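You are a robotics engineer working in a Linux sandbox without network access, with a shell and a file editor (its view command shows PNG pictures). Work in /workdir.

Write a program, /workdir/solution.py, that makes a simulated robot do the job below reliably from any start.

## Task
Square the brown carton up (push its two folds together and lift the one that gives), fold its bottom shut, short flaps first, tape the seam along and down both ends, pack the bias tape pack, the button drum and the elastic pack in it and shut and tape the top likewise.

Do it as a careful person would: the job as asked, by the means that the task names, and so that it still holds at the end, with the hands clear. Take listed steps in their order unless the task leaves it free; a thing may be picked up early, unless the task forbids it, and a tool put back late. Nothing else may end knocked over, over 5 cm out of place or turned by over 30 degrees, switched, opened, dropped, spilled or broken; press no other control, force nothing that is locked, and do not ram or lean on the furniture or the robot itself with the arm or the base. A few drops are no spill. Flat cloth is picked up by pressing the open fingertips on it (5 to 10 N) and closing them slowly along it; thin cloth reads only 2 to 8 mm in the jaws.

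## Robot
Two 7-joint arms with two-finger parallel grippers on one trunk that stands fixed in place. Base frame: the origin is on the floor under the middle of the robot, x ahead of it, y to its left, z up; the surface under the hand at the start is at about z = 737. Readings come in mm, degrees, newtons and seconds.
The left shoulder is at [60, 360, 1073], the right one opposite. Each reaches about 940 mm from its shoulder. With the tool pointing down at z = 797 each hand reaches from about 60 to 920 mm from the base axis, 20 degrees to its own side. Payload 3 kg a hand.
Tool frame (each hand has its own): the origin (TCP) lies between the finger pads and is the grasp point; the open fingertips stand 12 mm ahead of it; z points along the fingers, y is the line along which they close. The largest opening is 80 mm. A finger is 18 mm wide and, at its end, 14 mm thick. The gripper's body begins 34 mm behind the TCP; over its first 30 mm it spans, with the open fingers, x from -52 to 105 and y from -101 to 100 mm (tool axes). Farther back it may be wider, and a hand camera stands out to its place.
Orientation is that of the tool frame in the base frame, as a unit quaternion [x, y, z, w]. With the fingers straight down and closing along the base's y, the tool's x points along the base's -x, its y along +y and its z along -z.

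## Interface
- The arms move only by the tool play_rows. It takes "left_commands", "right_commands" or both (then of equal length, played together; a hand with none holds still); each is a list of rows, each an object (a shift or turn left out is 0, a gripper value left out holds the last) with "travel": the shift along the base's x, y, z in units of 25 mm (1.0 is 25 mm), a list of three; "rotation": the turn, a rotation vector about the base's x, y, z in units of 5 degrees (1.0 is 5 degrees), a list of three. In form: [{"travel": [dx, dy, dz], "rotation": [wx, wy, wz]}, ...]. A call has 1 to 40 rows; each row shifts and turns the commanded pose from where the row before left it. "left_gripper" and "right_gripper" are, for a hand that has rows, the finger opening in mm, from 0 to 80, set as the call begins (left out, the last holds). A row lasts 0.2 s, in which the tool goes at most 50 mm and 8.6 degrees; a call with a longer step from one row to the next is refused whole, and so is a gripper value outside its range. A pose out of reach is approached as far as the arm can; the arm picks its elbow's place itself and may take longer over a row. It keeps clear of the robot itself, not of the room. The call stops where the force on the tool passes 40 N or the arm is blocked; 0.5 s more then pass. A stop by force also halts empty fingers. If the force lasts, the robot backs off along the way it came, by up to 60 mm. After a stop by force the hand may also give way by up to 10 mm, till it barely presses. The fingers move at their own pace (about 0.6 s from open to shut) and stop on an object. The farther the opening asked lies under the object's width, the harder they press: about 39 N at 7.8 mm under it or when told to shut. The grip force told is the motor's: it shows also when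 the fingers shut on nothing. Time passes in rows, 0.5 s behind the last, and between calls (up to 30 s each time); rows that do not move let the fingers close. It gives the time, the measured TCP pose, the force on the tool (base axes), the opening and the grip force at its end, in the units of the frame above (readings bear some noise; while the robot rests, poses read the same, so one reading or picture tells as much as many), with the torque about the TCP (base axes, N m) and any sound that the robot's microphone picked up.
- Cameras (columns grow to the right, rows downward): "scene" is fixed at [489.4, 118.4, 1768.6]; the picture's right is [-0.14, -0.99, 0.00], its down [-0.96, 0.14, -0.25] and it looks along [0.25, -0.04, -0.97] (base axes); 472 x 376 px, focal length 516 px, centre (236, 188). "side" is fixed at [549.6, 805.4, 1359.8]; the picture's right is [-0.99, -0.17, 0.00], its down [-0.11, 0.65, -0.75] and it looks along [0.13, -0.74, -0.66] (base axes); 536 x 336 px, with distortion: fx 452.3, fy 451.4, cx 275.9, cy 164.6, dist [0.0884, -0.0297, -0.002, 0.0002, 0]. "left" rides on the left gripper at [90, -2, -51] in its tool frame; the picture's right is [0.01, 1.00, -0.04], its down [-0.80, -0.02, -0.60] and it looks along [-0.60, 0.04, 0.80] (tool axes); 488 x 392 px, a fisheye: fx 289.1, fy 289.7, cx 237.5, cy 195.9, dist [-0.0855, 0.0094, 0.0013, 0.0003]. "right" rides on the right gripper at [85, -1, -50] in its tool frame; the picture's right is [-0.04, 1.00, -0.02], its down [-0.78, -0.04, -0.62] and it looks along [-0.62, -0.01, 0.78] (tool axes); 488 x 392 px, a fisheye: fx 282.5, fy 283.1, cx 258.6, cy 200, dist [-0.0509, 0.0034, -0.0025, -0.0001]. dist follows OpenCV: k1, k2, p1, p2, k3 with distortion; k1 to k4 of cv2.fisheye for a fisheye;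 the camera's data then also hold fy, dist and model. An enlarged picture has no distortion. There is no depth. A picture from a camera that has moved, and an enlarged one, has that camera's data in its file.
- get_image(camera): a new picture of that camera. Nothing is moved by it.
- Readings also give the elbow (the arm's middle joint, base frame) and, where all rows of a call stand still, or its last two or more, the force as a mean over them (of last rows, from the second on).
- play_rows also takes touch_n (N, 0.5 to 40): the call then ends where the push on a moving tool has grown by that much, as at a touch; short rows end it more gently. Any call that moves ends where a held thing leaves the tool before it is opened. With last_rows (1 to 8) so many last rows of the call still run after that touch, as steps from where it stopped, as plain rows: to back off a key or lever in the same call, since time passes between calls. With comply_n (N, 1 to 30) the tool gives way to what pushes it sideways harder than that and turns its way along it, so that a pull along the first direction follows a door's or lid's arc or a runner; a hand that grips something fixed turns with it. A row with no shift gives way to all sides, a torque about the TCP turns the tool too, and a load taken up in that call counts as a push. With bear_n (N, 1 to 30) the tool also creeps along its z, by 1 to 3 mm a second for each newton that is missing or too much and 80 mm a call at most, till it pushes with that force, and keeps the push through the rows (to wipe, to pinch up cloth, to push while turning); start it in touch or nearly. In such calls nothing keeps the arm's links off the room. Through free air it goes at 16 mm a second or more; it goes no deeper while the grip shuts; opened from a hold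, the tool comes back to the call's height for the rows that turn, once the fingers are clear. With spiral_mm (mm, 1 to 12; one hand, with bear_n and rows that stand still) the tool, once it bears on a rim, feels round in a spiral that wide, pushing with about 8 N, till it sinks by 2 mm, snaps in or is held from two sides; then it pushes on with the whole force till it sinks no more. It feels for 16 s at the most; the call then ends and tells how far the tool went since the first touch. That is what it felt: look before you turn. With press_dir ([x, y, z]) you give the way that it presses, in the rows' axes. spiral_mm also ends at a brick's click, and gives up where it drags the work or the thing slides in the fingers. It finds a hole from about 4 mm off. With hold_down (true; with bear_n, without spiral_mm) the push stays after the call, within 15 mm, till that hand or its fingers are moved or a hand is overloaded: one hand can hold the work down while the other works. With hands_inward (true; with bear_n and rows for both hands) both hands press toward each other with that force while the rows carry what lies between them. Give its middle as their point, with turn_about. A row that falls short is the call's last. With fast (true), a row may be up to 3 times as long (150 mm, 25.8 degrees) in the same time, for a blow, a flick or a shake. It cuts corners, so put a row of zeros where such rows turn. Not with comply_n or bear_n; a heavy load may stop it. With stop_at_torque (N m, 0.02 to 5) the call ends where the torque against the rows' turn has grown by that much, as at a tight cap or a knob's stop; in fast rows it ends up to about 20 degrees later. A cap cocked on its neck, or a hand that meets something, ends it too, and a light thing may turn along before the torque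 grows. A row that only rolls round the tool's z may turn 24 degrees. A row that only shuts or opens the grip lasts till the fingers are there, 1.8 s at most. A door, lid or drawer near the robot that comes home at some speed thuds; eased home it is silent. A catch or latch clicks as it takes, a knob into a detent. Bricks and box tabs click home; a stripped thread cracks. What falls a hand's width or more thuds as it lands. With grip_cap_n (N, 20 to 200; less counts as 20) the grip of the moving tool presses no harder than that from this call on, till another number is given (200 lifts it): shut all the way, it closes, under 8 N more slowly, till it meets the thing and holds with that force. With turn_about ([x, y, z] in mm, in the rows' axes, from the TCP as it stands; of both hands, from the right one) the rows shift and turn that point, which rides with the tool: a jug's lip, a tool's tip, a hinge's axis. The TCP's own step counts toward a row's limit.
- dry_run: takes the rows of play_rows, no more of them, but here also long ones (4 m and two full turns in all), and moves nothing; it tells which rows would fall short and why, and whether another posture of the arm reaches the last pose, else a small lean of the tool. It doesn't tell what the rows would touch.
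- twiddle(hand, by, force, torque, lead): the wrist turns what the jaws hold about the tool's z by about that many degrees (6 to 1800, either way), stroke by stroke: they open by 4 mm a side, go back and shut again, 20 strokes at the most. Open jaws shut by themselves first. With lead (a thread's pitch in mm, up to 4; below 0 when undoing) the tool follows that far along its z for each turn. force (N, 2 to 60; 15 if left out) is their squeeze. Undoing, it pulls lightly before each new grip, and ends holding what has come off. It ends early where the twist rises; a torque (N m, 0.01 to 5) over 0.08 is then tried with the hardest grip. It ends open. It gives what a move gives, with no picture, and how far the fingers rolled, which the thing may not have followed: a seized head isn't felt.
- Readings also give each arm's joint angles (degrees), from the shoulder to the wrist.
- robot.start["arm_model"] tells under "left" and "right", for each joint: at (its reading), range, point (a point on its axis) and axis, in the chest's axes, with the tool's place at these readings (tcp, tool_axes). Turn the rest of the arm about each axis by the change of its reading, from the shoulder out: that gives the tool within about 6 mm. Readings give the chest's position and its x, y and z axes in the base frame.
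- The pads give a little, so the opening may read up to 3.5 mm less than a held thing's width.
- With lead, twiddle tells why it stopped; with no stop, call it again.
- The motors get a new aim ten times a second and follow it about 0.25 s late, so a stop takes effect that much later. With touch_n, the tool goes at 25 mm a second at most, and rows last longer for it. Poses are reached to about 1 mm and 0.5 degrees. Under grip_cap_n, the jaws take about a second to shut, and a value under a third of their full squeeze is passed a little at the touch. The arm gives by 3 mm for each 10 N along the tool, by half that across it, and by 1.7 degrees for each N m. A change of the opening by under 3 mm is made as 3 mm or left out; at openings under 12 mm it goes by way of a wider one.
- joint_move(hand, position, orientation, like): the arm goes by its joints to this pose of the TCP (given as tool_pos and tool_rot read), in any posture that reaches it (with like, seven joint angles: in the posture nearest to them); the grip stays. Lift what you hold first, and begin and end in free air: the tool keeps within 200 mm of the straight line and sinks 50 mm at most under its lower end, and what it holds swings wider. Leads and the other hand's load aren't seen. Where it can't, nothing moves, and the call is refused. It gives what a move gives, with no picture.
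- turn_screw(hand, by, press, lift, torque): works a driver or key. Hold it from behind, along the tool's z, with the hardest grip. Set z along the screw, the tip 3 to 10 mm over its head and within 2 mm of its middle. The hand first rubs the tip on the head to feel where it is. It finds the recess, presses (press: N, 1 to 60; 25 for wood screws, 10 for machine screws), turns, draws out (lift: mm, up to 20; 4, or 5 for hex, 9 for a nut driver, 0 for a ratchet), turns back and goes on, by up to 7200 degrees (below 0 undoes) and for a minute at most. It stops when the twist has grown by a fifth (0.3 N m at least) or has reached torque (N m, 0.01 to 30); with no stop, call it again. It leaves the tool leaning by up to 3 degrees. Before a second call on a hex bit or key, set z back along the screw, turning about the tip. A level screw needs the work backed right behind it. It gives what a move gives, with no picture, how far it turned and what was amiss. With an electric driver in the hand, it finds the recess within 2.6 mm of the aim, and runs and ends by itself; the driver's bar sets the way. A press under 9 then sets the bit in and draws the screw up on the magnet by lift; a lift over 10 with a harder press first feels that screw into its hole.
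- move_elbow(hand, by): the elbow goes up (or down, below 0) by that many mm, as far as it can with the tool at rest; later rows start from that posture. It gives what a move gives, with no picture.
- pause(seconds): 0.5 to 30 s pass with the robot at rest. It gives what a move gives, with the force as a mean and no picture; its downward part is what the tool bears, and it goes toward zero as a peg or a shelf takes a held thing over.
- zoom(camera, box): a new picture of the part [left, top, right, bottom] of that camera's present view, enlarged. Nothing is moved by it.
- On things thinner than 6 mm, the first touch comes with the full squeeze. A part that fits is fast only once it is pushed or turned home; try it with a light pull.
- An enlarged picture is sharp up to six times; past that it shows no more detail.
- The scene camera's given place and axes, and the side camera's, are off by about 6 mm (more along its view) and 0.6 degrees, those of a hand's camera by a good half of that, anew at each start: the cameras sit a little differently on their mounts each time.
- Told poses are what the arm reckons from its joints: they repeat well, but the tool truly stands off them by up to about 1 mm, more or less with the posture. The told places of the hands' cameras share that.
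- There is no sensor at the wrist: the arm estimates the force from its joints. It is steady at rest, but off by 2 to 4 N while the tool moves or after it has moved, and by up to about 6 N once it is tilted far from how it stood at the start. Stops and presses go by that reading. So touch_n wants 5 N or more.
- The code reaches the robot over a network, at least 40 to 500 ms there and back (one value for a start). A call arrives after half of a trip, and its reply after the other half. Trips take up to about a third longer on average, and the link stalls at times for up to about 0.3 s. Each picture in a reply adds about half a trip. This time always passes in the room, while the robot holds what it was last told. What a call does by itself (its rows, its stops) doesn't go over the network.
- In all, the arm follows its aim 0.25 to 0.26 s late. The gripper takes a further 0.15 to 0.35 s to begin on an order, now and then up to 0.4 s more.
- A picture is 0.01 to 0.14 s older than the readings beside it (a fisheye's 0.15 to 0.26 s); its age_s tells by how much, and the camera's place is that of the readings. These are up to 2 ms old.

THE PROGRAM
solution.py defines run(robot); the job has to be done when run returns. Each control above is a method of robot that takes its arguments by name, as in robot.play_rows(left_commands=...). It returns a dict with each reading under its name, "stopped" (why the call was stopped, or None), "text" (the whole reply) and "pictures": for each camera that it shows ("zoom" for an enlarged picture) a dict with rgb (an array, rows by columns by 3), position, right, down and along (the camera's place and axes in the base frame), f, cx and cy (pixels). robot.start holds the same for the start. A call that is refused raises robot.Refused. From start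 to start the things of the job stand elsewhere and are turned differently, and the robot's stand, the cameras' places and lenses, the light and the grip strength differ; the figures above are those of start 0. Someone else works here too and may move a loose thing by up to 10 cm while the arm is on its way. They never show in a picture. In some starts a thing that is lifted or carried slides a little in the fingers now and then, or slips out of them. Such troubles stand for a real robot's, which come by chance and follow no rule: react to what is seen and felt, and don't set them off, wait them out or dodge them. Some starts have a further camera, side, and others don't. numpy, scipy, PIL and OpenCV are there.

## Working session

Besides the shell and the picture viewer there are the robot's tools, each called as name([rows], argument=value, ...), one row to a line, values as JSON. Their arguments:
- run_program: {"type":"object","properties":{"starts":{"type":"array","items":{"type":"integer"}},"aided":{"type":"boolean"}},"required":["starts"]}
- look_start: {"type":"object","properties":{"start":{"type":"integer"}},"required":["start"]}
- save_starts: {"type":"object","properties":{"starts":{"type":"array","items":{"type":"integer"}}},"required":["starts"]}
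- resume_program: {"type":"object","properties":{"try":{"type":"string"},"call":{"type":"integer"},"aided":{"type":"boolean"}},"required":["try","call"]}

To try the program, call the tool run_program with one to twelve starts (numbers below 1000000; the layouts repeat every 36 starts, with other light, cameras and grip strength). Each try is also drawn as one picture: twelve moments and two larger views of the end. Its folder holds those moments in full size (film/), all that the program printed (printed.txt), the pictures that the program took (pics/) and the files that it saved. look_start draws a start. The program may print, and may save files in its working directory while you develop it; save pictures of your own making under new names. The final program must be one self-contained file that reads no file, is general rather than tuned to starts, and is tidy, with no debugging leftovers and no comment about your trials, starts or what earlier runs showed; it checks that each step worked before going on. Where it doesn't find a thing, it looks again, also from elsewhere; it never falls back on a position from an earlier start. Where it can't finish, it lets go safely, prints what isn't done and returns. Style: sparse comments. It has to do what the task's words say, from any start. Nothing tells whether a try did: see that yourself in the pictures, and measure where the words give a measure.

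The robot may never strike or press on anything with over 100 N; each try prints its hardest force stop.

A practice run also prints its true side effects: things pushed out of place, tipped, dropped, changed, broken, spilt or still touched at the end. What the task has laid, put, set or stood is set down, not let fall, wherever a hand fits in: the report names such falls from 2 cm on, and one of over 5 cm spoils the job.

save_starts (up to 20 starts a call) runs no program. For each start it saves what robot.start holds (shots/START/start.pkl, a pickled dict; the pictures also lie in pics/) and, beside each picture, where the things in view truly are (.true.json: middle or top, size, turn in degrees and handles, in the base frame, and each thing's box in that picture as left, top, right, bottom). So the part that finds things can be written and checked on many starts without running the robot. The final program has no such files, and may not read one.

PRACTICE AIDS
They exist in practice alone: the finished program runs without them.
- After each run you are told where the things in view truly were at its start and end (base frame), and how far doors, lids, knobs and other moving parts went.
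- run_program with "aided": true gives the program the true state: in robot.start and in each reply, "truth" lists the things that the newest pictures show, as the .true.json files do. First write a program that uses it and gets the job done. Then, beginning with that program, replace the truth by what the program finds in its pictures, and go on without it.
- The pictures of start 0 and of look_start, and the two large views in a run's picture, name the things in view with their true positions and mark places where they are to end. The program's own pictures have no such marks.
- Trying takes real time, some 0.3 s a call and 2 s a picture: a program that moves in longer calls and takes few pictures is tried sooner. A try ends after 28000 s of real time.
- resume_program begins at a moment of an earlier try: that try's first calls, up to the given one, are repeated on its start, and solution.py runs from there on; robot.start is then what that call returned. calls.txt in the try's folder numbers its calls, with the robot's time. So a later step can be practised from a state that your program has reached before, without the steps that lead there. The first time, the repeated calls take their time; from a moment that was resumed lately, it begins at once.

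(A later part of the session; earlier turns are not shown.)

```bash
cd /workdir && cat src/58_gun.py src/60_tape.py
```

```text
    def gun_grasp(self, gun):
        """The pose on the gun's handle, leaning sideways where a neighbour asks for it."""
        left, right = (self.bench.room(gun.place(patch(-20, 0, v, v + 20))).min() < 6 for v in (85, -105))
        return gun(0, 0, 33), rot(gun.u, 7 * left - 7 * right) @ rot(gun.v, -18) @ down(gun.yaw)

    def clash(self, pose):
        """How far a hand would reach into the carton, the table or what stands on it."""
        points = pose[0] + BODY @ pose[1].T
        height = points[:, 2] - self.table
        return max(*self.in_carton(points), *np.minimum(6 - self.bench.room(points), 80 - height), *(6 - height))

    def clear_pose(self, gun, poses):
        """The first of these poses that the left hand can take beside the lying gun."""
        def on_roll(pose):
            points = (pose[0] + BODY @ pose[1].T - gun.part(vec(76, 26, 29))) @ gun.turn
            return ((np.hypot(*points.T[:2]) < 62) & (abs(points[:, 2]) < 36)).any()

        clear = (p for p in poses if p[0][0] > 320 and not self.clash(p) and not on_roll(p))
        return next((p for p in clear if self.rig.arms['left'].posture(p)[1] > 5), None)

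    def cramp(self, gun):
        """How little room there is for the gun and a hand on it at this place."""
        points = gun.place(GUN_ROOM)
        overhang = max(110 - self.bench.inset(gun(60, 0, 0)), 0)
        return self.bench.crowding(points, 10) + 10 * norm(self.in_carton(points))**2 + 50 * overhang**2

    def look_for_gun(self):
        rig, fits = self.rig, []
        self.lift_hands(380, ['left'])
        for x, y, yaw in ((450, 250, 0), (630, 280, 0), (380, 190, -30), (520, 430, -30)):
            rig.swing('left', (vec(x, self.tape_at.origin[1] + y, self.table + 380), down(yaw) @ rot(Y, 18)))
            for camera in ('left', 'scene'):
                fits.append(find_fallen_gun(rig.look(camera), self.table))
                if fits[-1][1] > 1:
                    return fits[-1][0]
        gun, quality = max(fits, key=lambda f: f[1])
        if quality < 0.65:
            raise Failed('the tape gun is not in sight')
        return gun

    def fetch_gun(self):
        rig = self.rig
        self.bench.measure(self.bench.free)
        for _ in range(7):
            gun, self.gun = self.gun or self.look_for_gun(), None
            pose = self.gun_grasp(gun)
            if self.gun_home and (gun.rest != 'plate' or self.intrusion(pose) or rig.arms['left'].posture(pose)[1] < 0):
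                self.free_gun(gun)
                continue
            self.hover(pose, 56)
            self.gun = find_gun(rig.look('left'), self.table)
            if self.gun and norm(gun.origin - self.gun.origin) < 20 and self.grip_gun():
                return
        raise Failed('the tape gun could not be picked up')

    def hover(self, pose, opening):
        self.veer('left', self.raised(pose, self.rig.aims['left'][0][2] - self.table), opening=opening)
        self.rig.move('left', shifted(pose, Z * 130))

    def reach_handle(self, pose):
        self.rig.move('left', shifted(pose, Z * 45), step=25, still=1)
        return not self.rig.move('left', pose, step=5, touch_n=12) or self.rig.pose('left')[0][2] < pose[0][2] + 5

    def grip_gun(self):
        rig, pose = self.rig, self.gun_grasp(self.gun)
        if self.reach_handle(pose):
            rig.grip('left', 30)
            rig.nudge('left', self.gun.u * 18, step=4)
            if 17 < rig.grip('left', 0, grip_cap_n=200) < 27:
                self.gun_home, self.hold = self.gun_home or self.gun, (vec(12, 0, 33), rot(Y, -17) @ down(0))
            else:
                rig.grip('left', 56)
        rig.move('left', shifted(pose, Z * 100), step=20)
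        return self.hold is not None

    def free_gun(self, gun):
        """Hoist a gun that lies badly, or drag it into the open where its handle cannot be taken."""
        pose = self.clear_pose(gun, ((gun.part(vec(-78, 0, 29)) + 3 * Z, rot(gun.u, cant) @ rot(gun.v, lean) @ down(gun.yaw + side))
                                     for cant in (0, 10, -10) for lean in (-20, 0, 20) for side in (0, 180)))
        if not (pose and self.hoist_gun(gun, pose)):
            self.drag_gun(gun)

    def drag_gun(self, gun):
        """Slide the gun with the fingertips on its roll, or tip it onto its plate where it would only roll."""
        def cost(way):
            return norm(way) + sum(k * self.cramp(Frame(*(gun.origin + k * way)[:2], *gun.state[2:])) for k in (0.3, 0.9))

        rig, roll = self.rig, gun.part(GUN_ROLL)
        way = min(np.vstack([disc(0, 0, radius, [0]) for radius in (60, 100, 140)]), key=cost)
        way, lead = (-70 * gun.turn[:, 2], 20) if gun.rest == 'roll' and unit(way) @ gun.u > 0.4 else (way, -14)
        top = vec(*roll.mean(0)[:2], roll[:, 2].max()) + lead * unit(way)
        pose = self.clear_pose(gun, (touching(top, Z, down(yaw) @ rot(Y, lean))
                                     for lean in (0, -20, -35, -50) for yaw in sorted(range(-195, 100, 15), key=abs)))
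        if pose is None:
            raise Failed('the tape gun is out of reach')
        self.hover(pose, 0)
        rig.move('left', shifted(pose, Z * 25), step=20, still=2)
        self.feel('left', 45)
        rig.nudge('left', -Z * 6, step=3)
        rig.nudge('left', way, step=8)
        rig.nudge('left', Z * 90)

    def hoist_gun(self, gun, pose):
        """Lift the gun by the end of its handle, so that it hangs, and lay it down the right way up; tells whether it came."""
        rig = self.rig
        self.hover(pose, 62)
        caught = self.reach_handle(pose) and rig.grip('left', 0, grip_cap_n=20) > 15
        if caught:
            self.hold = vec(-78, 0, 29), gun.turn.T @ pose[1]
            rig.move('left', shifted(pose, gun.u * 30 + Z * 120), rig.reachable('left', shifted(pose, gun.u * 110 + Z * 290)), step=20)
        self.give_up_gun()
        return caught

    def lay_gun(self, across):
        """Lower the hanging gun onto its head and draw it out flat; across is the jaws' line in the gun's axes."""
        rig, box = self.rig, self.box
        side, tilt = 180 * (across[1] + across[2] < 0), 45 * (abs(across[2]) > 0.7)

        def arc(spot, angle):
            turn = rot(spot.u, tilt * (angle == 0)) @ rot(spot.v, -0.35 * angle) @ down(spot.yaw + side)
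            return spot(185 - 275 * cos(angle), 0, 33 + tilt / 2 * cos(angle) + 270 * sin(angle)), turn

        spots = [Frame(*s, self.table) for s in block(range(540, 661, 30), box.origin[1] + np.arange(200, 441, 20), (-15, 0, 15, 30))]
        spot = min(spots, key=lambda s: self.cramp(s) + 50 * self.clash(arc(s, 0))**2 + norm((s.origin - self.tape_at(90, 255, 0))[:2]))
        rig.raise_elbow('left')
        pos, turn = self.raised(rig.aims['left'], 380)
        turn = aim(turn[:, 2], np.cross(turn[:, 1] * (1, 1, 0), turn[:, 2]))
        aside = pos + box.v * max(220 - box.local(pos)[1], 0), aim(-Z, np.cross(Z, turn[:, 1]))
        rig.move('left', *(rig.reachable('left', pose) for pose in ((pos, turn), aside)), step=18, turn=6)
        self.veer('left', self.raised(arc(spot, 85), 380), step=25, turn=6)
        rig.move('left', *(arc(spot, angle) for angle in (85, 60, 40, 20, 1, 0)), step=12, turn=5, grip_cap_n=20)
        rig.grip('left', 50)
        rig.nudge('left', -45 * rig.aims['left'][1][:, 2], step=15)

    def check_hold(self):
        """The end of the handle has to lie under the hand's camera."""
        maps = self.rig.look('left').maps
        if np.maximum(maps['red'], maps['dark'] > 0.99)[:30].mean() < 0.2:
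            raise Slipped('the tape gun has slid in the fingers')

    def over_gun_home(self, height):
        return shifted(self.gun_grasp(self.gun_home), self.gun_home.u * 12 + Z * height)

    def return_gun(self):
        rig = self.rig
        rig.move('left', self.over_gun_home(100), self.over_gun_home(25), step=25, turn=6, still=1)
        rig.move('left', self.over_gun_home(-4), step=3, touch_n=9)
        if rig.width('left') < 15:
            raise Slipped('the hand is empty')
        rig.grip('left', 56)
        self.gun, self.hold = self.gun_home, None
        self.lift_hands(hands=['left'])

    def give_up_gun(self):
        """Lay the gun down in the open if it is still in the fingers, and go clear."""
        self.gun = None
        if self.hold and self.rig.grip('left', 0) > 15:
            self.lay_gun(self.hold[1][:, 1])
        self.hold = None
        self.rig.grip('left', 62)
        self.lift_hands(380, ['left'])
    def roller(self, u, w, steep, v=0):
        """The left hand's pose that puts the gun's roller at this place, with the gun pointing down so steeply."""
        ahead = -self.box.u * cos(steep) - Z * sin(steep)
        gun = np.column_stack([ahead, np.cross(self.box.v, ahead), self.box.v])
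        return self.box(u, v, w) + gun @ (self.hold[0] - GUN_ROLLER), gun @ self.hold[1]

    def roll(self, *places, stretch=None, **options):
        """Lead the roller through these places; tells whether tape has been heard to unwind on this stretch."""
        self.rig.heard = ''
        self.rig.move('left', *(self.roller(*p) for p in places), **options)
        if not 15 < self.rig.width('left') < 33:
            raise Slipped('the tape gun has left its place in the fingers')
        if stretch and 'rip' in self.rig.heard:
            self.laid.add(stretch)
        return stretch in self.laid

    def beside_seam(self, height):
        return touching(self.box(30, -56, 6 + height), Z, aim(self.box.v * sin(35) - Z * cos(35), -self.box.v))

    def hold_carton(self):
        self.rig.move('right', self.beside_seam(14))
        self.rig.move('right', self.beside_seam(-6), step=3)

    def pried(self):
        return np.clip(self.rig.width('left') - GUN_WIDTH, 0, 6)

    def tape_wall(self, side, heights, depths, steep, step):
        """Roll along an end wall bit by bit; press deeper where the tape is not heard to take, unless that pries the jaws open."""
        for w in heights:
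            for i, depth in enumerate(depths):
                run_up = [(side * 140, w, steep)] * 2 if i and side < 0 else []
                place = side * depth, w + 7 * self.pried() * (side > 0), steep
                taken = self.roll(*run_up, place, stretch=(side, w), step=step, still=2)
                if taken or side > 0 and w != heights[-1] and self.pried() > 3.2:
                    depths = depths[i:]
                    break
        needed = 1 if side in self.rolled else 2
        self.rolled.add(side)
        if sum((side, w) in self.laid for w in heights) < needed:
            raise Failed('the tape does not take on an end of the carton')

    def tape_near_end(self):
        self.roll((-160, 45, 88), (-150, -14, 92), (-142, -39, 92), step=20)
        self.tape_wall(-1, (-39, -22, -3), (113, 106, 99), 92, 43)
        self.roll((-124, 4, 92), (-122, 28, 92), step=6)

    def feel_seam(self):
        """Set the roller down just past the near edge, farther on if it misses that; gives the height at which it bears."""
        rig = self.rig
        for _ in range(3):
            self.roll((-106, 32, 94), step=20, still=2)
            free = rig.force('left')[2]
            for w in range(16, 3, -3):
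                self.roll((-106, w, 94), step=4, still=2)
                if rig.force('left')[2] > free + 7:
                    return w + rig.pose('left')[0][2] - rig.aims['left'][0][2]
            self.roll((-110, 32, 94), step=10)
            self.box = self.box.ahead(8)
        raise Failed('the roller does not find the seam')

    def tape_seam(self):
        rig, roll = self.rig, self.roll
        self.hold = self.hold[0] - X * (self.feel_seam() - 16.5), self.hold[1]
        if not roll((-50, 12, 94), stretch='start', step=6) or rig.width('left') > 28:
            roll((-120, 32, 94), step=10)
            raise Failed('the tape does not take on the seam')
        rig.nudge('right', Z * 25, step=15)
        self.hold_carton()
        stretches = {'first half': (5, 12, 94), 'second half': (55, 12, 93), 'end': (105, 12, 90)}
        if not all([roll(place, stretch=name, step=8, turn=5) for name, place in stretches.items()]):
            raise Failed('the tape does not run along the seam')

    def tape_far_end(self):
        """Push the carton nearer with the roller, so that the gun has room to lie low, and roll down the far end."""
        rig, roll = self.rig, self.roll
        rig.raise_elbow('left')
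        roll((110, 17, 80), (112, 19, 54), (133, 19, 51), (138, -4, 51), (138, -20, 51), step=8, turn=5)
        rig.move('right', self.beside_seam(18), step=10)
        way = min(self.box.origin[0] - 385, self.bench.inset(self.box.origin) - 65) / self.box.u[0]
        for _ in range(3):
            self.box = self.box.ahead(-max(way, 0) / 3)
            rig.both((self.roller(125, -20, 37), self.beside_seam(18)), step=6, turn=5)
        self.hold_carton()
        roll((138, -10, 37), (138, -2, 24), step=10, turn=5, still=1)
        low = np.clip(24 - (rig.arms['left'].high[6] - rig.now['left_joint angles'][6]), 12, 24)
        roll((136, 0, low), turn=5)
        self.tape_wall(1, (-2, -20, -39), range(119, 103, -3), low, 7)

    def tear_off(self):
        rig = self.rig
        rig.nudge('left', -Z * 4, step=5)
        rig.nudge('left', self.box.u * 20, step=5)
        self.roll((175, -50, 45), (240, -44, 85), step=12, turn=6)
        self.roll((250, -44, 90, 225), step=25)

    def check_carton(self):
        """See where the carton stands, and push it back to where the gun can reach all of it."""
        rig = self.rig
        rig.swing('left', rig.reachable('left', (self.box.at(self.table)(0, 215, 240), down(self.box.yaw - 90))))
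        self.box = fit_box([rig.look('left')], self.box, self.table, 48, self.skew)[0] or self.box
        if self.box.local(self.tape_at.origin)[0] > 30 and 'end' in self.laid:
            rig.nudge('right', Z * 80, step=15)
            self.shove(self.tape_at)
            self.hold_carton()

    def run_gun(self, stages):
        """Fetch the gun, straighten it against the carton's side, work off the stages and lay it down again."""
        rig, roll = self.rig, self.roll
        if stages:
            self.check_carton()
        self.fetch_gun()
        if norm(self.gun.origin - self.gun_home.origin) > 60:
            self.lift_hands(self.box.origin[2] - self.table + 60, ['left'])
            rig.raise_elbow('left')
            self.veer('left', self.raised(self.over_gun_home(0), rig.aims['left'][0][2] - self.table), step=25, turn=6)
        if stages:
            roll((90, -44, 90, 225), step=25, turn=6)
            self.check_hold()
            roll((20, -44, 90, 150), (20, -44, 90, 109), step=12)
            roll((20, -44, 90, 125), (-40, 45, 90, 125), step=20)
            while stages:
                self.check_hold()
                stages[0]()
                del stages[0]
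            self.tear_off()
            self.check_hold()
        self.return_gun()

    def tape(self):
        rig, stages = self.rig, [self.tape_near_end, self.tape_seam, self.tape_far_end]
        self.laid, self.rolled = set(), set()
        rig.move('left', self.raised(shifted(rig.aims['left'], self.box.v * 120), 280))
        self.insist('Taping', lambda: self.run_gun(stages), self.give_up_gun)
        rig.nudge('right', Z * 30, step=15)
        rig.move('right', self.raised(shifted(rig.aims['right'], -self.box.v * 150)))
```

```bash
cd /workdir && cat src/65_pack.py src/90_run.py; cat exp/inject.py; cat build.py
```

```text
    def see_goods(self, name, views, near, within, least=0.25):
        """Look for one of the goods on the table near a place; notes it and gives its fit if that is good enough."""
        region = (np.linalg.norm((PLAN - near)[..., :2], axis=2) < within) & (self.bench.inset(PLAN) > 25) & (self.in_carton(PLAN) < 14)
        spot = spot_goods(views[-1], name, self.table, region)
        quality, *found = (0,) if spot is None else fit_goods(views, name, spot, name in self.tumbled)
        if quality <= least:
            return 0
        self.goods[name] = found
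        return quality

    def over_carton(self):
        return self.box.at(self.table)(0, 10, 330), down(0) @ rot(Y, 22)

    def find_goods(self, name):
        """Find one of the goods and those still to be packed after it; gives the picture that shows it."""
        rig = self.rig
        for pose in ((vec(475, -240, self.table + 340), down(25)), self.over_carton(),
                     (vec(560, -180, self.table + 330), down(60)), (vec(400, -60, self.table + 380), down(-30) @ rot(Y, 15))):
            self.veer('right', pose)
            view = rig.look('right')
            if (name in self.goods and self.see_goods(name, [view], self.goods[name][0].origin, 140, 0.33)
                    or self.see_goods(name, [view], rig.arms['right'].shoulder, 890)):
                for other in list(GOODS)[list(GOODS).index(name) + 1:]:
                    self.see_goods(other, [view], self.goods[name][0].origin, 230)
                return view
            self.tumbled.add(name)
        raise Failed(f'the {name} is not in sight')

    def goods_grasp(self, name):
        """The best pose that the right arm can take on one of the goods, its opening and its lean."""
        foot, shape = self.goods[name]
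        length, width, height = np.ptp(shape, axis=0)
        others = np.vstack([f.place(patch(*np.sort(s, 0)[[0, -1], :2].T.ravel()) * (1 if len(s) == 8 else 0.85))
                            for n, (f, s) in self.goods.items() if n != name] + [-1000 * X])
        opening, away = min(width + 20, 80), unit((foot.origin - self.tape_at.origin) * Y)
        yaws = [(a + b, b) for a in (0, 180) for b in (0, -12, 12, -24, 24)] if length > width + 5 else [(a, 0) for a in range(0, 360, 15)]
        choices = []
        for (yaw, twist), lean, cant in itertools.product(yaws, (PACK_LEAN, 20, 33), (0, -8, 8, -16, 16)):
            at = Frame(*foot.origin[:2], foot.yaw + yaw, foot.origin[2])
            point = foot(cos(yaw - twist) * min(length - width, 25) * 0.72 * (twist == 0 and length > 55), 0, height + 1 - lean / 8)
            turn = rot(at.u, cant) @ aim(at.u * sin(lean) - Z * cos(lean), at.u)
            near = abs((others - point) @ at.axes)
            tight = np.clip(np.minimum(20 - near[:, 0], opening / 2 + 20 - near[:, 1]), 0, 15).max() + self.intrusion((point, turn))
            low = abs(at.v @ away) * max(8 - cant * np.sign(at.v @ away), 0)
            if foot.origin[2] < self.table + 5:
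                low = 3 * self.clash((point, turn))
            low += sum(60 * (norm(rotvec(turn @ other.T)) < 7) for other in self.blocked)
            cost = 8 * tight + 3 * low + abs(cant) + 2 * abs(twist) + 8 * (lean - PACK_LEAN) - 6 * at.u[0]
            choices.append((cost, (point, turn), min(opening + abs(twist) / 2, 80), lean))
        for _, pose, opening, lean in sorted(choices, key=lambda c: c[0]):
            postures = (self.rig.arms['right'].posture(shifted(pose, Z * up)) for up in (0, 60))
            if all(margin > 9 and abs(joints[6] + 45) < 122 for joints, margin in postures):
                return pose, opening, lean
        raise Failed(f'the {name} is out of reach')

    def pick(self, name, far_view):
        """Grip one of the goods and lift it; gives the hand's lean and where the hand is on it."""
        rig = self.rig
        for _ in range(4):
            before = self.goods[name][0].origin
            pose, opening, _ = self.goods_grasp(name)
            self.veer('right', self.raised(pose, 240), opening=opening)
            best = 0
            for aside, up in ((0, 105), (90, 170), (-90, 170)):
                if best < 0.5:
                    self.veer('right', shifted(pose, pose[1][:, 1] * aside + Z * up))
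                    views = [far_view] * (name in self.tumbled) + [rig.look('right')]
                    best = self.see_goods(name, views, before, 200, max(best, 0.3)) or best
            if not best:
                raise Failed(f'the {name} is no longer there')
            fine, opening, lean = self.goods_grasp(name)
            if norm(self.goods[name][0].origin - before) < 20:
                break
        self.veer('right', shifted(fine, Z * 90), opening=opening)
        rig.move('right', shifted(fine, Z * 32), step=20, still=1)
        if rig.move('right', fine, step=4, touch_n=9) and rig.pose('right')[0][2] > fine[0][2] + 4:
            self.blocked.append(fine[1])
            raise Failed(f'the hand met something above the {name}')
        (foot, shape), at = self.goods[name], rig.pose('right')[0]
        if abs(rig.grip('right', 0, grip_cap_n=20) + 1.5 - np.ptp(shape[:, 1])) > 8:
            rig.grip('right', opening)
            raise Failed(f'the fingers missed the {name}')
        self.taken_at = rig.pose('right')
        self.lift_hands(200 + np.ptp(shape[:, 2]), ['right'])
        return lean, norm((at - foot.origin)[:2]), at[2] - foot.origin[2]

    def set_down(self, pose, above, early=17):
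        """Lower what the right hand holds from this far above a pose until it stands, at most so early, and let go."""
        rig = self.rig
        self.veer('right', self.raised(pose, rig.aims['right'][0][2] - self.table), step=35)
        rig.move('right', shifted(pose, Z * above), step=25, still=1)
        for push in (8, 10):
            if rig.width('right') < 15:
                raise Slipped('the hand is empty')
            if rig.pose('right')[0][2] > pose[0][2] + 14:
                rig.move('right', shifted(pose, -Z * 3), step=5, touch_n=push)
        if rig.pose('right')[0][2] > pose[0][2] + early:
            raise Failed('the hand met something on its way down')
        rig.grip('right', rig.width('right') + 14)
        self.taken_at = None
        self.lift_hands(230, ['right'])

    def put_back(self):
        self.lift_hands(250, ['right'])
        if self.taken_at and self.rig.width('right') > 15:
            self.set_down(self.taken_at, 40)
        self.taken_at = None

    def pack(self, name):
        self.blocked = []
        for _ in range(8):
            try:
                if self.stow(name):
                    self.goods.pop(name, None)
                    return self.see_box(self.box, 0)
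            except Failed as trouble:
                print(f'Packing the {name} stopped:', trouble)
                if isinstance(trouble, Slipped) or 'missed' in str(trouble):
                    self.tumbled.add(name)
                self.put_back()
                self.see_box(self.box, 0)
        raise Failed(f'the {name} could not be packed')

    def stow(self, name):
        """Put one of the goods into the carton, or first nearer if it is far; tells whether it is in."""
        box = self.box.at(self.table)
        if name in self.tumbled:
            self.veer('right', self.over_carton())
            if seen_inside(self.rig.look('right'), name, box):
                return True
        lean, ahead, height = self.pick(name, self.find_goods(name))
        if lean > PACK_LEAN:
            foot, (pos, turn) = self.goods[name][0], self.taken_at
            spot = self.bench.spot(np.vstack([disc(0, 0, radius, [0]) for radius in (40, 100)]), Frame(520, -220, 0, self.table),
                                   range(380, 641, 20), np.arange(-420, box.origin[1] - 240, 20), [0], 70)
            self.set_down((pos + spot.origin - foot.origin, turn), 40)
            return False
        v, floor = PLACES[name]
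        self.set_down((box(0, max(v + ahead, -6), floor + height), aim(box.v * sin(lean) - Z * cos(lean), box.v)),
                      185 - floor, 95 - floor - height)
        return True

    def let_go(self):
        """Lay down what the hands hold and take them clear."""
        rig = self.rig
        chores = [self.give_up_gun] if self.hold else []
        chores += [self.put_back] if self.taken_at else []
        for chore in (*chores, *(lambda h=h: rig.grip(h, max(rig.width(h), 40)) for h in HANDS), lambda: self.lift_hands(340)):
            try:
                chore()
            except (Failed, rig.robot.Refused) as trouble:
                print('While letting go:', trouble)
def run(robot):
    job = Job(robot)
    steps = job.steps()
    for i, (_, step) in enumerate(steps):
        try:
            step()
        except (Failed, robot.Refused) as trouble:
            print(f'Stopped: {trouble}. Not done: ' + '; '.join(name for name, _ in steps[i:]))
            job.let_go()
            return
    print('The carton is packed and taped.')

_ga = Spy.__getattr__
_rnd = np.random.default_rng(); _left = {'left': 2, 'right': 2}
def _ga2(s, name):
    call = _ga(s, name)
    if name != 'play_rows': return call
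    def play(**k):
        f = sys._getframe(1)
        while f and not isinstance(f.f_locals.get('self'), Job): f = f.f_back
        job = f and f.f_locals['self']
        for h, held, rate in (('left', job and job.hold is not None, 1 / 450), ('right', job and job.taken_at is not None, 1 / 170)):
            rows = k.get(h + '_commands')
            if held and rows and _left[h] and job.rig.width(h) > 15 and h + '_gripper' not in k and job.rig.pose(h)[0][2] > job.table + 40:
                n = int(_rnd.exponential(1 / rate)) + 1
                if n > len(rows): continue
                _left[h] -= 1
                r = call(**{a: b[:n] if a.endswith('commands') else b for a, b in k.items()})
                if r['stopped']: return r
                print('INJECT', f.f_code.co_name, f.f_back.f_code.co_name, _g(job.box.local(vec(*r[h + '_tool_pos']))))
                for w in (min(job.rig.width(h) + 7, 80), 0):
                    r = call(**{h + '_commands': [{'travel': [0, 0, 0]}] * 4, h + '_gripper': w})
                return {**r, 'stopped': 'the held thing left the tool', 'text': r['text'] + '\nthe held thing left the tool'}
        return call(**k)
    return play
Spy.__getattr__ = _ga2
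#!/usr/bin/env python3
"""build.py final | build.py dev [last] [run_dir step] [extra.py]"""
import sys,glob,py_compile,os,time
src='\n\n\n'.join(open(f).read().strip('\n') for f in sorted(glob.glob('/workdir/src/*.py')))+'\n'
src=src.replace('\n\n\n    def ','\n\n    def ')
a=sys.argv[1:]
if a[0]=='dev':
    ex=[x for x in a if x.endswith('.py')]; a=[x for x in a if x not in ex]
    last=int(a[1]) if len(a)>1 else 99; res=''
    if len(a)>2:
        f=glob.glob(f'/workdir/runs/{a[2]}*/state_{a[3]}_*.txt')[0]; res=open(f).read(); print('resume',f)
    src+=f"\nLAST={last}\nSPLIT={os.environ.get('SPLIT','').split()!r}\nLETGO={os.environ.get('LETGO',0)}\nRESUME={res!r}\nTRACE={os.environ.get('TRACE','fit_flat fit_tube fit_box find_gun fit_goods fit_gun_in_hand see_tape').split()!r}\n"+open('/workdir/dev.py').read()+''.join(open(x).read() for x in ex)
open('/workdir/solution.py','w').write(src); py_compile.compile('/workdir/solution.py',doraise=True); print(time.ctime())
```

```bash
cd /workdir && cat src/20_view.py src/30_find.py src/35_carton.py
```

```text
class View:
    """One picture with its camera's geometry and its colours freed of the camera's cast."""

    def __init__(self, pic, tone=None):
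        self.pic = pic
        self.eye = vec(*pic['position'])
        self.axes = np.array([pic[k] for k in ('right', 'down', 'along')], float)
        rgb = cv2.GaussianBlur(np.asarray(pic['rgb'], np.float32), (0, 0), 0.7) + 8
        hue = np.log(rgb[..., :2] / rgb[..., 1:])
        self.tone = tone or self.find_tone(rgb, hue)
        white, gain = self.tone
        a, b = np.moveaxis((hue - white) * gain, -1, 0)
        light = rgb.mean(2)
        self.maps = {
            'light': np.minimum(light / light.mean(), 1.2),
            'dark': ramp(light / light.mean(), 0.75, 0.3),
            'table': ramp(-a, 0.04, 0.12) * ramp(b, 0.0, 0.06),
            'card': ramp(a, -0.16, 0.04) * ramp(b, 0.07, 0.17) * ramp(a, 0.5, 0.35),
            'red': ramp(a - 0.6 * np.abs(b - 0.1), 0.1, 0.4),
            'teal': ramp(-a - 1.5 * np.abs(b + 0.03), -0.02, 0.2),
            'purple': ramp(a - 1.5 * b, 0.05, 0.35) * ramp(-b, -0.03, 0.06) * ramp(a, -0.05, 0.03),
            'orange': ramp(a, 0.11, 0.3) * ramp(b, 0.15, 0.35),
            'glow': (a + b) * rgb[..., 0],
        }
        for kind in ('teal', 'purple', 'orange'):
            self.maps[kind] = cv2.morphologyEx(self.maps[kind], cv2.MORPH_CLOSE, np.ones((7, 7)))

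    @staticmethod
    def find_tone(rgb, hue):
        def mode(values, guess, radius):
            for k in (2.5, 1.5, 1, 1):
                near = values[np.linalg.norm(values - guess, axis=1) < radius * k]
                guess = np.median(near, 0) if len(near) > 50 else guess
            return guess

        low = rgb.min(2)
        white = mode(hue[(low > np.percentile(low, 90)) & (rgb.max(2) < 258)], vec(0, 0.03), 0.07)
        green = mode(hue.reshape(-1, 2) - white, vec(-0.24, 0.2), 0.09)
        return white, np.clip(0.27 / norm(green), 0.75, 1.3)

    def pixels(self, points):
        c = self.pic
        x, y, z = np.moveaxis((points - self.eye) @ self.axes.T, -1, 0)
        r = np.hypot(x, y) + 1e-9
        k = list(c.get('dist', ())) + [0] * 5
        if c.get('model') == 'fisheye':
            t = np.minimum(np.arctan2(r, z), 1.6)
            bent = t * (1 + k[0] * t**2 + k[1] * t**4 + k[2] * t**6 + k[3] * t**8)
        else:
            t = np.minimum(r / np.maximum(z, 1e-6), 1.2)
            bent = t * (1 + k[0] * t**2 + k[1] * t**4)
        return c['cx'] + c['f'] * bent * x / r, c['cy'] + c.get('fy', c['f']) * bent * y / r

    def read(self, kind, points):
        """A colour map's values where these points show; nan outside the picture."""
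        col, row = self.pixels(points)
        return ndimage.map_coordinates(self.maps[kind], [row - 0.5, col - 0.5], order=1, cval=np.nan)

    def outline(self, corners):
        """The ends of the edges that bound a convex solid in this picture."""
        rays = corners - self.eye
        basis = aim(rays.mean(0), self.axes[0])
        seen = rays @ basis
        hull = cv2.convexHull((1000 * seen[:, :2] / np.maximum(seen[:, 2:], 1)).astype(np.float32), returnPoints=False)
        return corners[hull[:, 0]], corners[np.roll(hull[:, 0], -1)]

    def contrast(self, kind, a, b, width):
        """How much more of a colour lies just inside these edges than just outside."""
        if not len(a):
            return 0.0
        n = max(2, 72 // len(a))
        on = a[:, None] + (b - a)[:, None] * ((np.arange(n) + 0.5) / n)[:, None]
        span = np.cross(unit(b - self.eye), unit(a - self.eye))
        out = unit(span)[:, None, None] * (width * vec(0.2, 0.5, 1))[:, None]
        inner, outer = self.read(kind, np.array([on[:, :, None] - out, on[:, :, None] + out]))
        return float(np.average(np.nan_to_num(inner - outer).mean((1, 2)), weights=np.linalg.norm(span, axis=1) + 1e-9))


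def climb(score, start, scales, widths):
    """Maximise score(state, width), coarse to fine; entries with a scale of zero stay."""
    state = vec(*start)
    moves = np.array([m for m in np.diag(vec(*scales)) if m.any()])
    simplex = np.vstack([np.zeros(len(moves)), 0.5 * np.eye(len(moves))])
    for width in widths:
        best = optimize.minimize(lambda x: -score(state + width * x @ moves, width), simplex[0], method='Nelder-Mead',
                                 options={'initial_simplex': simplex, 'xatol': 0.04, 'fatol': 1, 'maxfev': 300})
        state = state + width * best.x @ moves
    return state, -best.fun


def camera_shift(shots):
    """How far a hand's camera sits from its told place (tool axes), judged by its dark finger pads."""
    def score(shift, width):
        total = 0
        for view, pos, turn, opening in shots:
            lines = [vec((8.3, 1.5, 11), (8.3, 9.3, 11), (8.3, 9.3, -4.1), (-5, 9.3, -4.1)) + Y * opening / 2]
            lines.append(lines[0][::-1] * vec(1, -1, 1))
            lines = (np.array(lines) - shift) @ turn.T + pos
            total += view.contrast('dark', lines[:, :-1].reshape(-1, 3), lines[:, 1:].reshape(-1, 3), width)
        return total

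    steps = range(-12, 13, 3)
    starts = [max(block([x], steps, steps), key=lambda s: score(s, 3)) for x in range(-10, 11, 4)]
    return max((climb(score, start, (2, 1, 1), (3, 1.5)) for start in starts), key=lambda f: f[1])[0]


def fit_solids(views, kind, solids, start, scales, widths):
    """Fit the outlines of solids(state) to a colour; gives the state and the mean contrast."""
    def score(state, width):
        return np.mean([v.contrast(kind, *v.outline(s), width) for s in solids(state) for v in views])

    return climb(score, start, scales, widths)


CELL = 4
PLAN = np.stack(np.meshgrid(np.arange(160, 1060, CELL), np.arange(-640, 860, CELL), [0.0], indexing='ij'), -1)[:, :, 0]


def from_above(views, kind, z):
    """A colour as each view shows it on the level z; nan where the view has nothing."""
    return np.array([v.read(kind, PLAN + Z * z) for v in views], np.float32)


def blend(maps):
    return np.nansum(maps, 0) / np.maximum(np.isfinite(maps).sum(0), 1).astype(np.float32)


def search(inside, outside, distance, reach, rim, yaws):
    """The place and turn at which a shape, given by its signed distance, best fits two plan maps."""
    steps = np.arange(-reach // CELL, reach // CELL + 1) * CELL
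    found = []
    for yaw in yaws:
        d = distance(*(block(steps, steps, [0]) @ rot(Z, yaw)).T[:2]).reshape(len(steps), -1)
        core, ring = np.float32(d < 0), np.float32((d > CELL) & (d < rim))
        fit = cv2.filter2D(inside, -1, core / core.sum(), borderType=cv2.BORDER_CONSTANT)
        fit *= cv2.filter2D(outside, -1, ring / ring.sum(), borderType=cv2.BORDER_CONSTANT)
        at = np.unravel_index(fit.argmax(), fit.shape)
        found.append((fit[at], *PLAN[at][:2], yaw))
    return max(found)


FLAT = block((-183.5, 183.5), (-126.5, 126.5), (0, 11))


def fit_flat(views, guess, free_height=False, widths=(24, 10, 5)):
    state, quality = fit_solids(views, 'card', lambda s: [Frame(*s).place(FLAT)], guess.state, (1, 1, 0.3, free_height), widths)
    return Frame(*state) if quality > 0.25 and abs(state[3] - guess.origin[2]) < 16 else None


def find_flat(views, z):
    """The flat carton, with u toward the fold that gives."""
    card, bright, table = (from_above(views, kind, z + 8) for kind in ('card', 'light', 'table'))
    quality, *state = search(blend(card * ramp(bright, 0.7, 1.05)), blend(table),
                             lambda u, v: np.maximum(abs(u) - 187, abs(v) - 127), 260, 30, range(0, 180, 6))
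    flat = fit_flat(views, Frame(*state, z), widths=(30, 20)) if quality > 0.33 else None
    if flat is None:
        return None

    def slots(side):
        across = block(side * np.arange(22, 53), [-115, -100, -85, -70, 70, 85, 100, 115], [9]).reshape(31, 8, 3)
        light = np.array([v.read('light', flat.place(across)) for v in views])
        return np.nansum(np.median(light, 1) - light.min(1))

    return flat if slots(-1) > slots(1) else Frame(*(flat.state + vec(0, 0, 180, 0)))


GUN_HANDLE = block((-111, 18), (-10.5, 10.5), (14, 44))
GUN_HUB = disc(76, 26, 37, [57])
GUN_ROLL = disc(76, 26, 55, (2, 55))
GUN_NOSE = disc(180, -34, 14, (2, 56), 8)
GUN_ROOM = np.vstack([patch(-150, 30, -120, 120), patch(30, 195, -80, 80)])
GUN_ROLLER = vec(183, -32.5, 29)
GUN_WIDTH = 22.3
GUN_RESTS = {'plate': (0, 0, 29), 'hub': (176, 3, 23), 'roller': (90, 7, 24), 'roll': (-90, 21, 50)}  # roll, pitch, height


class Gun(Frame):
    """The tape gun as it lies: the origin is on the table under the grip on its handle, u points to its head."""

    def __init__(self, x, y, yaw, z, rest='plate'):
        super().__init__(x, y, yaw, z)
        roll, pitch, self.height = GUN_RESTS[rest]
        self.rest, self.turn = rest, self.axes @ rot(Y, -pitch) @ rot(X, roll)

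    def part(self, points):
        return (points - 29 * Z) @ self.turn.T + self.origin + self.height * Z


def find_gun(view, z):
    """The tape gun where it lies on its plate."""
    red = blend(from_above([view], 'red', z + 44))
    quality, *state = search(red, 1 - red, lambda u, v: np.minimum(np.maximum(abs(u + 49) - 63, abs(v) - 12),
                                                                  np.hypot(u - 76, v - 26) - 37), 160, 30, range(-180, 180, 6))
    state, contrast = fit_solids([view], 'red', lambda s: [Frame(*s).place(GUN_HANDLE), Frame(*s).place(GUN_HUB)],
                                 (*state, z), (1, 1, 0.5, 0), (24, 16, 10, 6, 3))
    return Gun(*state) if quality > 0.35 and contrast > 0.3 else None


def find_fallen_gun(view, z):
    """The tape gun on any of its sides, as a red bar with the roll's outline at one end, and how well it fits."""
    def score(state, width, rest):
        gun = Gun(*state, rest)
        handle, roll, roller = (view.contrast(kind, *view.outline(gun.part(solid)), max(width, least))
                                for kind, solid, least in (('red', GUN_HANDLE, 0), ('table', GUN_ROLL, 8), ('table', GUN_NOSE, 8)))
        hub = gun.part(GUN_HUB)
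        shown = unit(view.eye - hub[0]) @ gun.turn[:, 2] > 0.25
        return handle - roll - roller / 2 + (view.contrast('red', *view.outline(hub), width) - 0.2 if shown else 0)

    red = blend(from_above([view], 'red', z + 34))
    _, x, y, yaw = search(red, (1 - red)**2, lambda u, v: np.maximum(abs(u) - 60, abs(v) - 14), 100, 36, range(0, 180, 6))
    fits = [(*climb(lambda s, w: score(s, w, rest), (x + 47 * cos(a), y + 47 * sin(a), a, z), (1, 1, 0.5, 0), (20, 10, 5)), rest)
            for a in (yaw, yaw - 180) for rest in GUN_RESTS]
    state, quality, rest = max(fits, key=lambda f: f[1])
    return Gun(*state, rest), quality


def brick(*size):
    """A box on each of its faces, the largest first."""
    return [block((-size[a] / 2, size[a] / 2), (-size[b] / 2, size[b] / 2), (0, size[c])) for a, b, c in ((0, 1, 2), (0, 2, 1), (1, 2, 0))]


GOODS = {
    'bias tape pack': ('teal', brick(70, 45, 30)),
    'button drum': ('purple', [disc(0, 0, 24.5, (0, 32)), disc(0, 24.5, 24.5, (-16, 16))[:, (0, 2, 1)]]),
    'elastic pack': ('orange', brick(60, 40, 28)),
}


def spot_goods(view, name, z, region):
    """The rough place of one of the goods, by its colour."""
    colour = blend(from_above([view], GOODS[name][0], z + 30))
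    quality, x, y, _ = search(colour * region, (1 - colour)**2,
                              lambda u, v: np.interp(np.hypot(u, v), (0, 26, 55, 99), (-9, 0, CELL, 48)), 84, 30, [0])
    return vec(x, y, z) if quality > 0.12 else None


def fit_goods(views, name, spot, tumbled):
    """How well one of the goods fits at a spot, its foot and its shape as it lies."""
    kind, shapes = GOODS[name]
    around = np.nanmean(views[-1].read('table', spot + disc(0, 0, 55, [0], 36)))
    foot = spot[2] + (0 if around > 0.75 else 11)

    def fit(shape, state, free_size, widths):
        length, width, _ = np.ptp(shape, axis=0)
        return fit_solids(views, kind, lambda s: [Frame(*s[:3], foot).place(shape * (1 + 0.08 * np.tanh(s[3])))],
                          state, (1, 1, 3 * (length > width + 5), 0.3 * free_size), widths)

    best = 0, None, None
    for shape in shapes if tumbled else shapes[:1]:
        state, _ = max((fit(shape, (*spot[:2], yaw, 0), False, (12, 6)) for yaw in range(0, 180, 45)), key=lambda f: f[1])
        state, quality = fit(shape, state, True, (5, 3))
        if quality > best[0] + 0.02:
            best = quality, Frame(*state[:3], foot), shape * (1 + 0.08 * np.tanh(state[3]))
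    return best


def seen_inside(view, name, foot):
    """Whether one of the goods shows inside the open carton; orange has to outshine the brown around it."""
    points = foot.place(block(range(-108, 109, 4), range(-72, 73, 4), [35])).reshape(55, 37, 3)
    kind, glow = GOODS[name][0], view.read('glow', points)
    colour = ramp(glow / np.median(glow), 1.7, 2.5) if kind == 'orange' else view.read(kind, points)
    return ndimage.uniform_filter(colour, 8).max() > 0.14
def tube(angle):
    """The corners of the carton lying on a long wall, opened by this angle, in the flat carton's frame."""
    low = block((-183.5 - 5 * sin(angle), 33.5 + 5 * sin(angle)), (-126.5, 126.5), (0, 7))
    return np.vstack([low, low + 150 * vec(cos(angle), 0, sin(angle))])


def fit_tube(views, guess):
    """The frame of the lying carton and how far it is open."""
    state, quality = max((fit_solids(views, 'card', lambda s: [Frame(*s[:4]).place(tube(np.clip(s[4], 0, 130)))],
                                     (*guess.state, angle), (1, 1, 0.3, 0, 0.6), (30, 14, 6, 4))
                          for angle in (10, 75)), key=lambda f: f[1])
    return (Frame(*state[:4]), state[4]) if quality > 0.25 else (None, 0)


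def fit_box(views, guess, table, spread, skew=0):
    """The frame of the standing carton, from its foot and its upright edges, and how far it is out of square."""
    height = guess.origin[2] - table
    shape = block((-113.5, 113.5), (-78.5, 78.5), (-height, 0))

    def score(state, width):
        corners = Frame(*state[:4]).place(shape + np.outer(shape[:, 1], (sin(state[4]), cos(state[4]) - 1, 0)))
        total = 0
        for view in views:
            a, b = view.outline(corners)
            low = np.minimum(a[:, 2], b[:, 2]) < table + 1
            total += view.contrast('card', a[low], b[low], width)
        return total / len(views)

    steps, turns = np.arange(-spread, spread + 1, 24), np.arange(-spread // 3, spread // 3 + 1, 8)
    starts = [vec(*guess.state, skew) + vec(*shift, 0, 0) for shift in block(steps, steps, turns)]
    state, _ = climb(score, max(starts, key=lambda s: score(s, 26)), (1, 1, 0.4, 0, 0), (20,))
    state, quality = climb(score, state, (1, 1, 0.4, 0, 0.6 * (len(views) > 1)), (10, 5, 3))
    return (Frame(*state[:4]), state[4]) if quality > 0.3 else (None, 0)


class Bench:
    """The table's near edge and the room between the things on it; the carton counts as room."""

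    def __init__(self, views, flat, gun):
        free = np.nan_to_num(from_above(views, 'table', flat.origin[2])).max(0) > 0.5
        free |= (abs(flat.local(PLAN))[..., :2] < (194, 136)).all(-1)
        free = ndimage.median_filter(free, 9)
        ys = np.flatnonzero(abs(PLAN[0, :, 1] - 100) < 340)[::6]
        x, y = PLAN[free[:, ys].argmax(0), ys, :2].T
        self.slope = np.median((x[10:] - x[:-10]) / (y[10:] - y[:-10]))
        self.edge = np.median(x - self.slope * y)
        free |= self.inset(PLAN) < 30
        self.free = ndimage.median_filter(free | (abs(gun.local(PLAN) - vec(40, 17, 0))[..., :2] < (165, 76)).all(-1), 9)
        self.measure(free & ~(abs(gun.local(PLAN) - X * 40)[..., :2] < (158, 22)).all(-1))

    def measure(self, free):
        self.gaps = CELL * (ndimage.distance_transform_edt(free) - ndimage.distance_transform_edt(~free))

    def inset(self, points):
        return points[..., 0] - self.edge - self.slope * points[..., 1]

    def room(self, points):
        cells = np.moveaxis((points - PLAN[0, 0])[..., :2] / CELL, -1, 0)
        return ndimage.map_coordinates(self.gaps, cells, order=1, mode='nearest')

    def crowding(self, points, margin):
        return (np.maximum(margin - self.room(points), 0)**2).sum(-1)

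    def spot(self, footprint, wish, xs, ys, yaws, inset):
        """The place nearest to the wish at which a footprint has room."""
        def cost(frame):
            off = (frame.state - wish.state) * vec(1, 1, 4, 0)
            return self.crowding(frame.place(footprint), 20) + off @ off / 30 + 50 * max(inset - self.inset(frame.origin), 0)**2

        return min((Frame(*s, wish.origin[2]) for s in block(xs, ys, yaws)), key=cost)

    def route(self, flat, goal):
        """Frames through which the flat carton can slide to the goal."""
        a, b = flat.state, goal.state.copy()
        b[2] = a[2] + wrap(b[2] - a[2])
        rim = patch(-187, 187, -127, 127)
        rim = rim[(abs(rim[:, :2]) > (186, 126)).any(1)]

        def path(x, y, early, late):
            vias = [vec(x, y, a[2] + (b[2] - a[2]) * k, a[3]) for k in (early, late)]
            return [Frame(*s) for p, q in zip([a, *vias], [*vias, b]) for s in np.linspace(p, q, 7)[1:]]

        def cost(frames):
            places = np.array([f.place(rim) for f in [flat, *frames]])
            overhang = np.maximum(85 - self.inset(np.array([f.origin for f in frames])), 0)
            return self.crowding(places, 20).sum() / 5 + 5 * overhang @ overhang + np.linalg.norm(np.diff(places, axis=0), axis=2).mean(1).sum()

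        vias = block(np.arange(-45, 140, 30) + b[0], np.arange(-90, 91, 30) + (a[1] + b[1]) / 2, [0])[:, :2]
        direct = path(*(a + b)[:2] / 2, 0.5, 0.5)
        return min([direct] + [path(*via, *turns) for via in vias for turns in ((0, 1), (0.5, 0.5), (0, 0.5))], key=cost)
```

```bash
cd /workdir && cat mv.sh lf.sh rt.sh pic.sh; cat dev.py; ls runs | tail -14; bash lf.sh 093*_61* 48 60 1,2 2>&1 | cut -c1-220 | head -30
```

```text
#!/bin/bash
# mv.sh run from to [fields]
awk -v a=$2 -v b=$3 '$1>=a && $1<=b' runs/$1*/moves.txt | grep -v get_image | cut -d'#' -f${4:-1} | sed -E 's/-0([] ,])/0\1/g; s/ [BT]\[([01?] ?){4}\]//g; s/ B\[(90 ?|\? ?){4}\]//g' | cut -c1-${W:-200}
f () 
{ 
    W=400 ./mv.sh $1 $2 $3 $4 | sed -E 's/ R [-0-9,]+ F[-0-9,]+ w[0-9]+//; s/W8[0-9] //; s/ T\[[^]]*\]//; s/ t90//; s/ [-0-9]+,[-0-9]+,[-0-9]+,[-0-9]+,[-0-9]+,[-0-9]+,[-0-9]+ #/ #/' | cut -c1-190
}
f "$@"
W=400 ./mv.sh $1 $2 $3 $4 | sed -E 's/ L [-0-9,]+ F[-0-9,]+ w[0-9]+//; s/W8[0-9].*t90//; s/# [-0-9,]+ ([-0-9,]+) /# \1 /' | cut -c1-${W:-170}
#!/bin/bash
# pic.sh run call... -> files of the pictures taken by these calls
r=$1; shift
for c in "$@"; do n=$(awk -v c=$c '$1<=c && /get_image/ {k++} END {print k}' runs/$r*/moves.txt); ls runs/$r*/pics/*.png | grep -v /000_ | sed -n ${n}p; done


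# ---- development wrapper ----
import builtins, pickle, base64, zlib, sys, traceback, time
np.set_printoptions(precision=1, suppress=True, linewidth=200)
_log = open('log.txt', 'w'); _moves = open('moves.txt', 'w')
def _g(v, p='%.0f'): return ','.join(p % x for x in v)
class Spy:
    def __init__(s, robot, n=0):
        s.r = robot; s.start = robot.start; s.Refused = robot.Refused; s.n = n; s.T = {}; s.t = 0; s.take(robot.start); s.rig = None
    def take(s, r):
        s.fresh = set(); s.t = r.get('time_s', s.t)
        for t in r.get('truth') or []: s.T[t['name']] = t; s.fresh.add(t['name'])
    def ang(s, n):
        n = 'brown carton ' + n
        return '%.0f' % s.T[n]['now'] if n in s.fresh else '?'
    def truth(s):
        if not s.fresh: return ''
        o = 'W%s B[%s] T[%s]' % (s.ang('left wall') if s.ang('left wall') != '?' else s.ang('right wall'), *[' '.join(s.ang('%s %s flap' % (a, e)) for a in ('left', 'right', 'front', 'back')) for e in ('bottom', 'top')])
        c = s.T['brown carton'] if 'brown carton' in s.fresh else None
        if c:
            a = c['yaw']
            if c['tilt'] < 30: o += ' flat %s y%.0f t%.0f' % (_g(vec(*c['centre']) + 75 * vec(cos(a), sin(a), 0)), a, c['tilt'])
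            elif 'brown carton back wall' in s.fresh: o += ' box %s y%.0f t%.0f' % (_g((vec(*c['centre']) + s.T['brown carton back wall']['centre']) / 2), a, c['tilt'])
            else: o += ' front %s y%.0f t%.0f' % (_g(c['centre']), a, c['tilt'])
        return o
    def things(s):
        return ' | '.join('%s %s y%.0f t%.0f' % (n.split()[-2], _g(s.T[n]['centre']), s.T[n]['yaw'], s.T[n]['tilt']) for n in ('red tape gun', *GOODS) if n in s.fresh)
    def inhand(s, r):
        if 'red tape gun' not in s.fresh or not 15 < r['left_grip_width'] < 40: return ''
        g = s.T['red tape gun']; P = vec(*r['left_tool_pos']); R = Rotation.from_quat(r['left_tool_rot']).as_matrix()
        c, h = (vec(*g['centre']) - P) @ R, (vec(*g['handles'][0]) - P) @ R
        return 'c%s h%s piv%.0f pry%.0f M%s' % (_g(c), _g(h), np.degrees(np.arctan2((c - h)[2], -(c - h)[0])), np.degrees(np.arcsin(unit(c - h)[1])), _g(vec(*r['left_ft_torque']) @ R * 100))
    def __getattr__(s, name):
        def call(**k):
            f = sys._getframe(1)
            while f and not (isinstance(f.f_locals.get('self'), Job) and f.f_code.co_name not in ('insist', 'travel')): f = f.f_back
            where = f.f_code.co_name if f else ''
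            try: r = getattr(s.r, name)(**k)
            except s.Refused as e:
                print('REFUSED', where, name, e); raise
            s.n += 1; s.take(r)
            if 'left_tool_pos' in r:
                hs = ' '.join('%s %s F%s w%.0f' % (h[0].upper(), _g(r[h + '_tool_pos']), _g(r[h + '_wrist_force']), r[h + '_grip_width']) for h in HANDS)
                extra = ' | '.join(l for l in r['text'].split('\n') if not l.startswith(('left_', 'right_', 'left joints', 'right joints', 'time_s', 'chest', 'stops so far', 'hardest', 'truth')))
                extra = extra.replace('the force on the tool changed by as much as was asked', 'touch').split('; the commanded')[0].split('(the readings')[0]
                if name != 'pause': builtins.print(s.n, where, hs, s.truth(), extra, '#', *[_g(r[h + '_joint angles']) for h in HANDS], '#', s.things(), '#', s.inhand(r), file=_moves, flush=True)
                if extra and name != 'pause' and not extra.rstrip().endswith(('touch', 'rip', 'snap')) and 'mean' not in extra: print('>>', where, extra)
            else: builtins.print(s.n, where, name, k.get('camera'), file=_moves, flush=True)
            return {k: v for k, v in r.items() if k != 'truth'}
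        return call
def print(*a): builtins.print('[%d %.0fs]' % (_spy.n, _spy.t), *a, file=_log, flush=True)
def _show(x):
    if isinstance(x, Frame): return '(%s)' % _g(x.state, '%.1f')
    if isinstance(x, (tuple, list)): return ' '.join(map(_show, x))
    if isinstance(x, np.ndarray) and x.ndim == 2: return _g(np.ptp(x, axis=0))
    if isinstance(x, float): return '%.2f' % x
    return str(x).replace('\n', '')
def _trace(name):
    f = globals()[name]
    def g(*a, **k):
        r = f(*a, **k); print('  ', name, *[x for x in a if isinstance(x, str)], _show(r), '~', _spy.things() if 'g' in name.split('_')[1][0] else _spy.truth()); return r
    globals()[name] = g
for _n in TRACE:
    if _n in globals(): _trace(_n)
_go = Rig.go
def _split(self, left=(), right=(), **k):
    f = sys._getframe(1)
    while f and f.f_code.co_name not in SPLIT: f = f.f_back
    n = max(len(left), len(right))
    if not f or n < 2: return _go(self, left, right, **k)
    for i in range(n):
        if _go(self, *[[p[min(i, len(p) - 1)]] if p else () for p in (left, right)], **k): return True
        k.pop('opening', None)
    return False
Rig.go = _split
def _pack(x):
    if isinstance(x, (Frame, Bench, Arm, Rig, Job)): return ('@' + type(x).__name__, {k: _pack(v) for k, v in x.__dict__.items() if k not in ('robot', 'now')})
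    if isinstance(x, dict): return {k: _pack(v) for k, v in x.items()}
    if isinstance(x, (list, tuple)): return type(x)(_pack(v) for v in x)
    if isinstance(x, View): return None
    if isinstance(x, np.ndarray) and x.size > 9999: return x.round().astype(np.float32)
    return x
def _unpack(x):
    if isinstance(x, tuple) and len(x) == 2 and isinstance(x[0], str) and x[0][:1] == '@':
        o = object.__new__(globals()[x[0][1:]]); o.__dict__.update(_unpack(x[1])); return o
    if isinstance(x, dict): return {k: _unpack(v) for k, v in x.items()}
    if isinstance(x, (list, tuple)): return type(x)(_unpack(v) for v in x)
    return x
def run(robot):
    global _spy
    if RESUME:
        first, n, state = pickle.loads(zlib.decompress(base64.b64decode(RESUME)))
        _spy = Spy(robot, n); old = _unpack(state); now = robot.start if 'left_tool_pos' in robot.start else _spy.pause(seconds=0.5)
        init = Rig.__init__; Rig.__init__ = lambda s, r: None; job = Job(_spy); job.__dict__.update(old.__dict__); job.rig.robot = _spy; job.rig.now = now
        for h in HANDS:
            if norm(job.rig.aims[h][0] - job.rig.pose(h)[0]) > 12: print('DIVERGED', h, job.rig.aims[h][0], job.rig.pose(h)[0]); job.rig.aims[h] = job.rig.pose(h)
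    else:
        first = 0; _spy = Spy(robot); job = Job(_spy)
    t0 = time.time()
    for i, (name, step) in list(enumerate(job.steps()))[first:LAST]:
        try: step()
        except Exception as e:
            print('FAILED', i, name, repr(e), _spy.truth(), ' < '.join('%s:%d' % (f.name, f.lineno) for f in traceback.extract_tb(e.__traceback__)[:0:-1]))
            for c in ('scene', 'left', 'right'): _spy.get_image(camera=c)
            if LETGO: job.let_go()
            return
        print('done', i, name, _spy.truth(), _show([job.lay_at, job.fold_at, job.tape_at]) if i == 0 else '')
        open('state_%d_%d.txt' % (i + 1, _spy.n), 'w').write(base64.b64encode(zlib.compress(pickle.dumps((i + 1, _spy.n, _pack(job))))).decode())
    try:
        if 'extra' in globals(): extra(job)
    except Exception: print(repr(sys.exc_info()[1]), [(f.name, f.lineno) for f in traceback.extract_tb(sys.exc_info()[2])])
    print('END real %.0f s' % (time.time() - t0))
092_start85
092_start91
093_start61
093_start75
093_start76
093_start77
093_start78
093_start80
093_start81
093_start82
093_start84
093_start86
093_start88
093_start91
awk: fatal: cannot open file `runs/093*_61**/moves.txt' for reading: No such file or directory
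```

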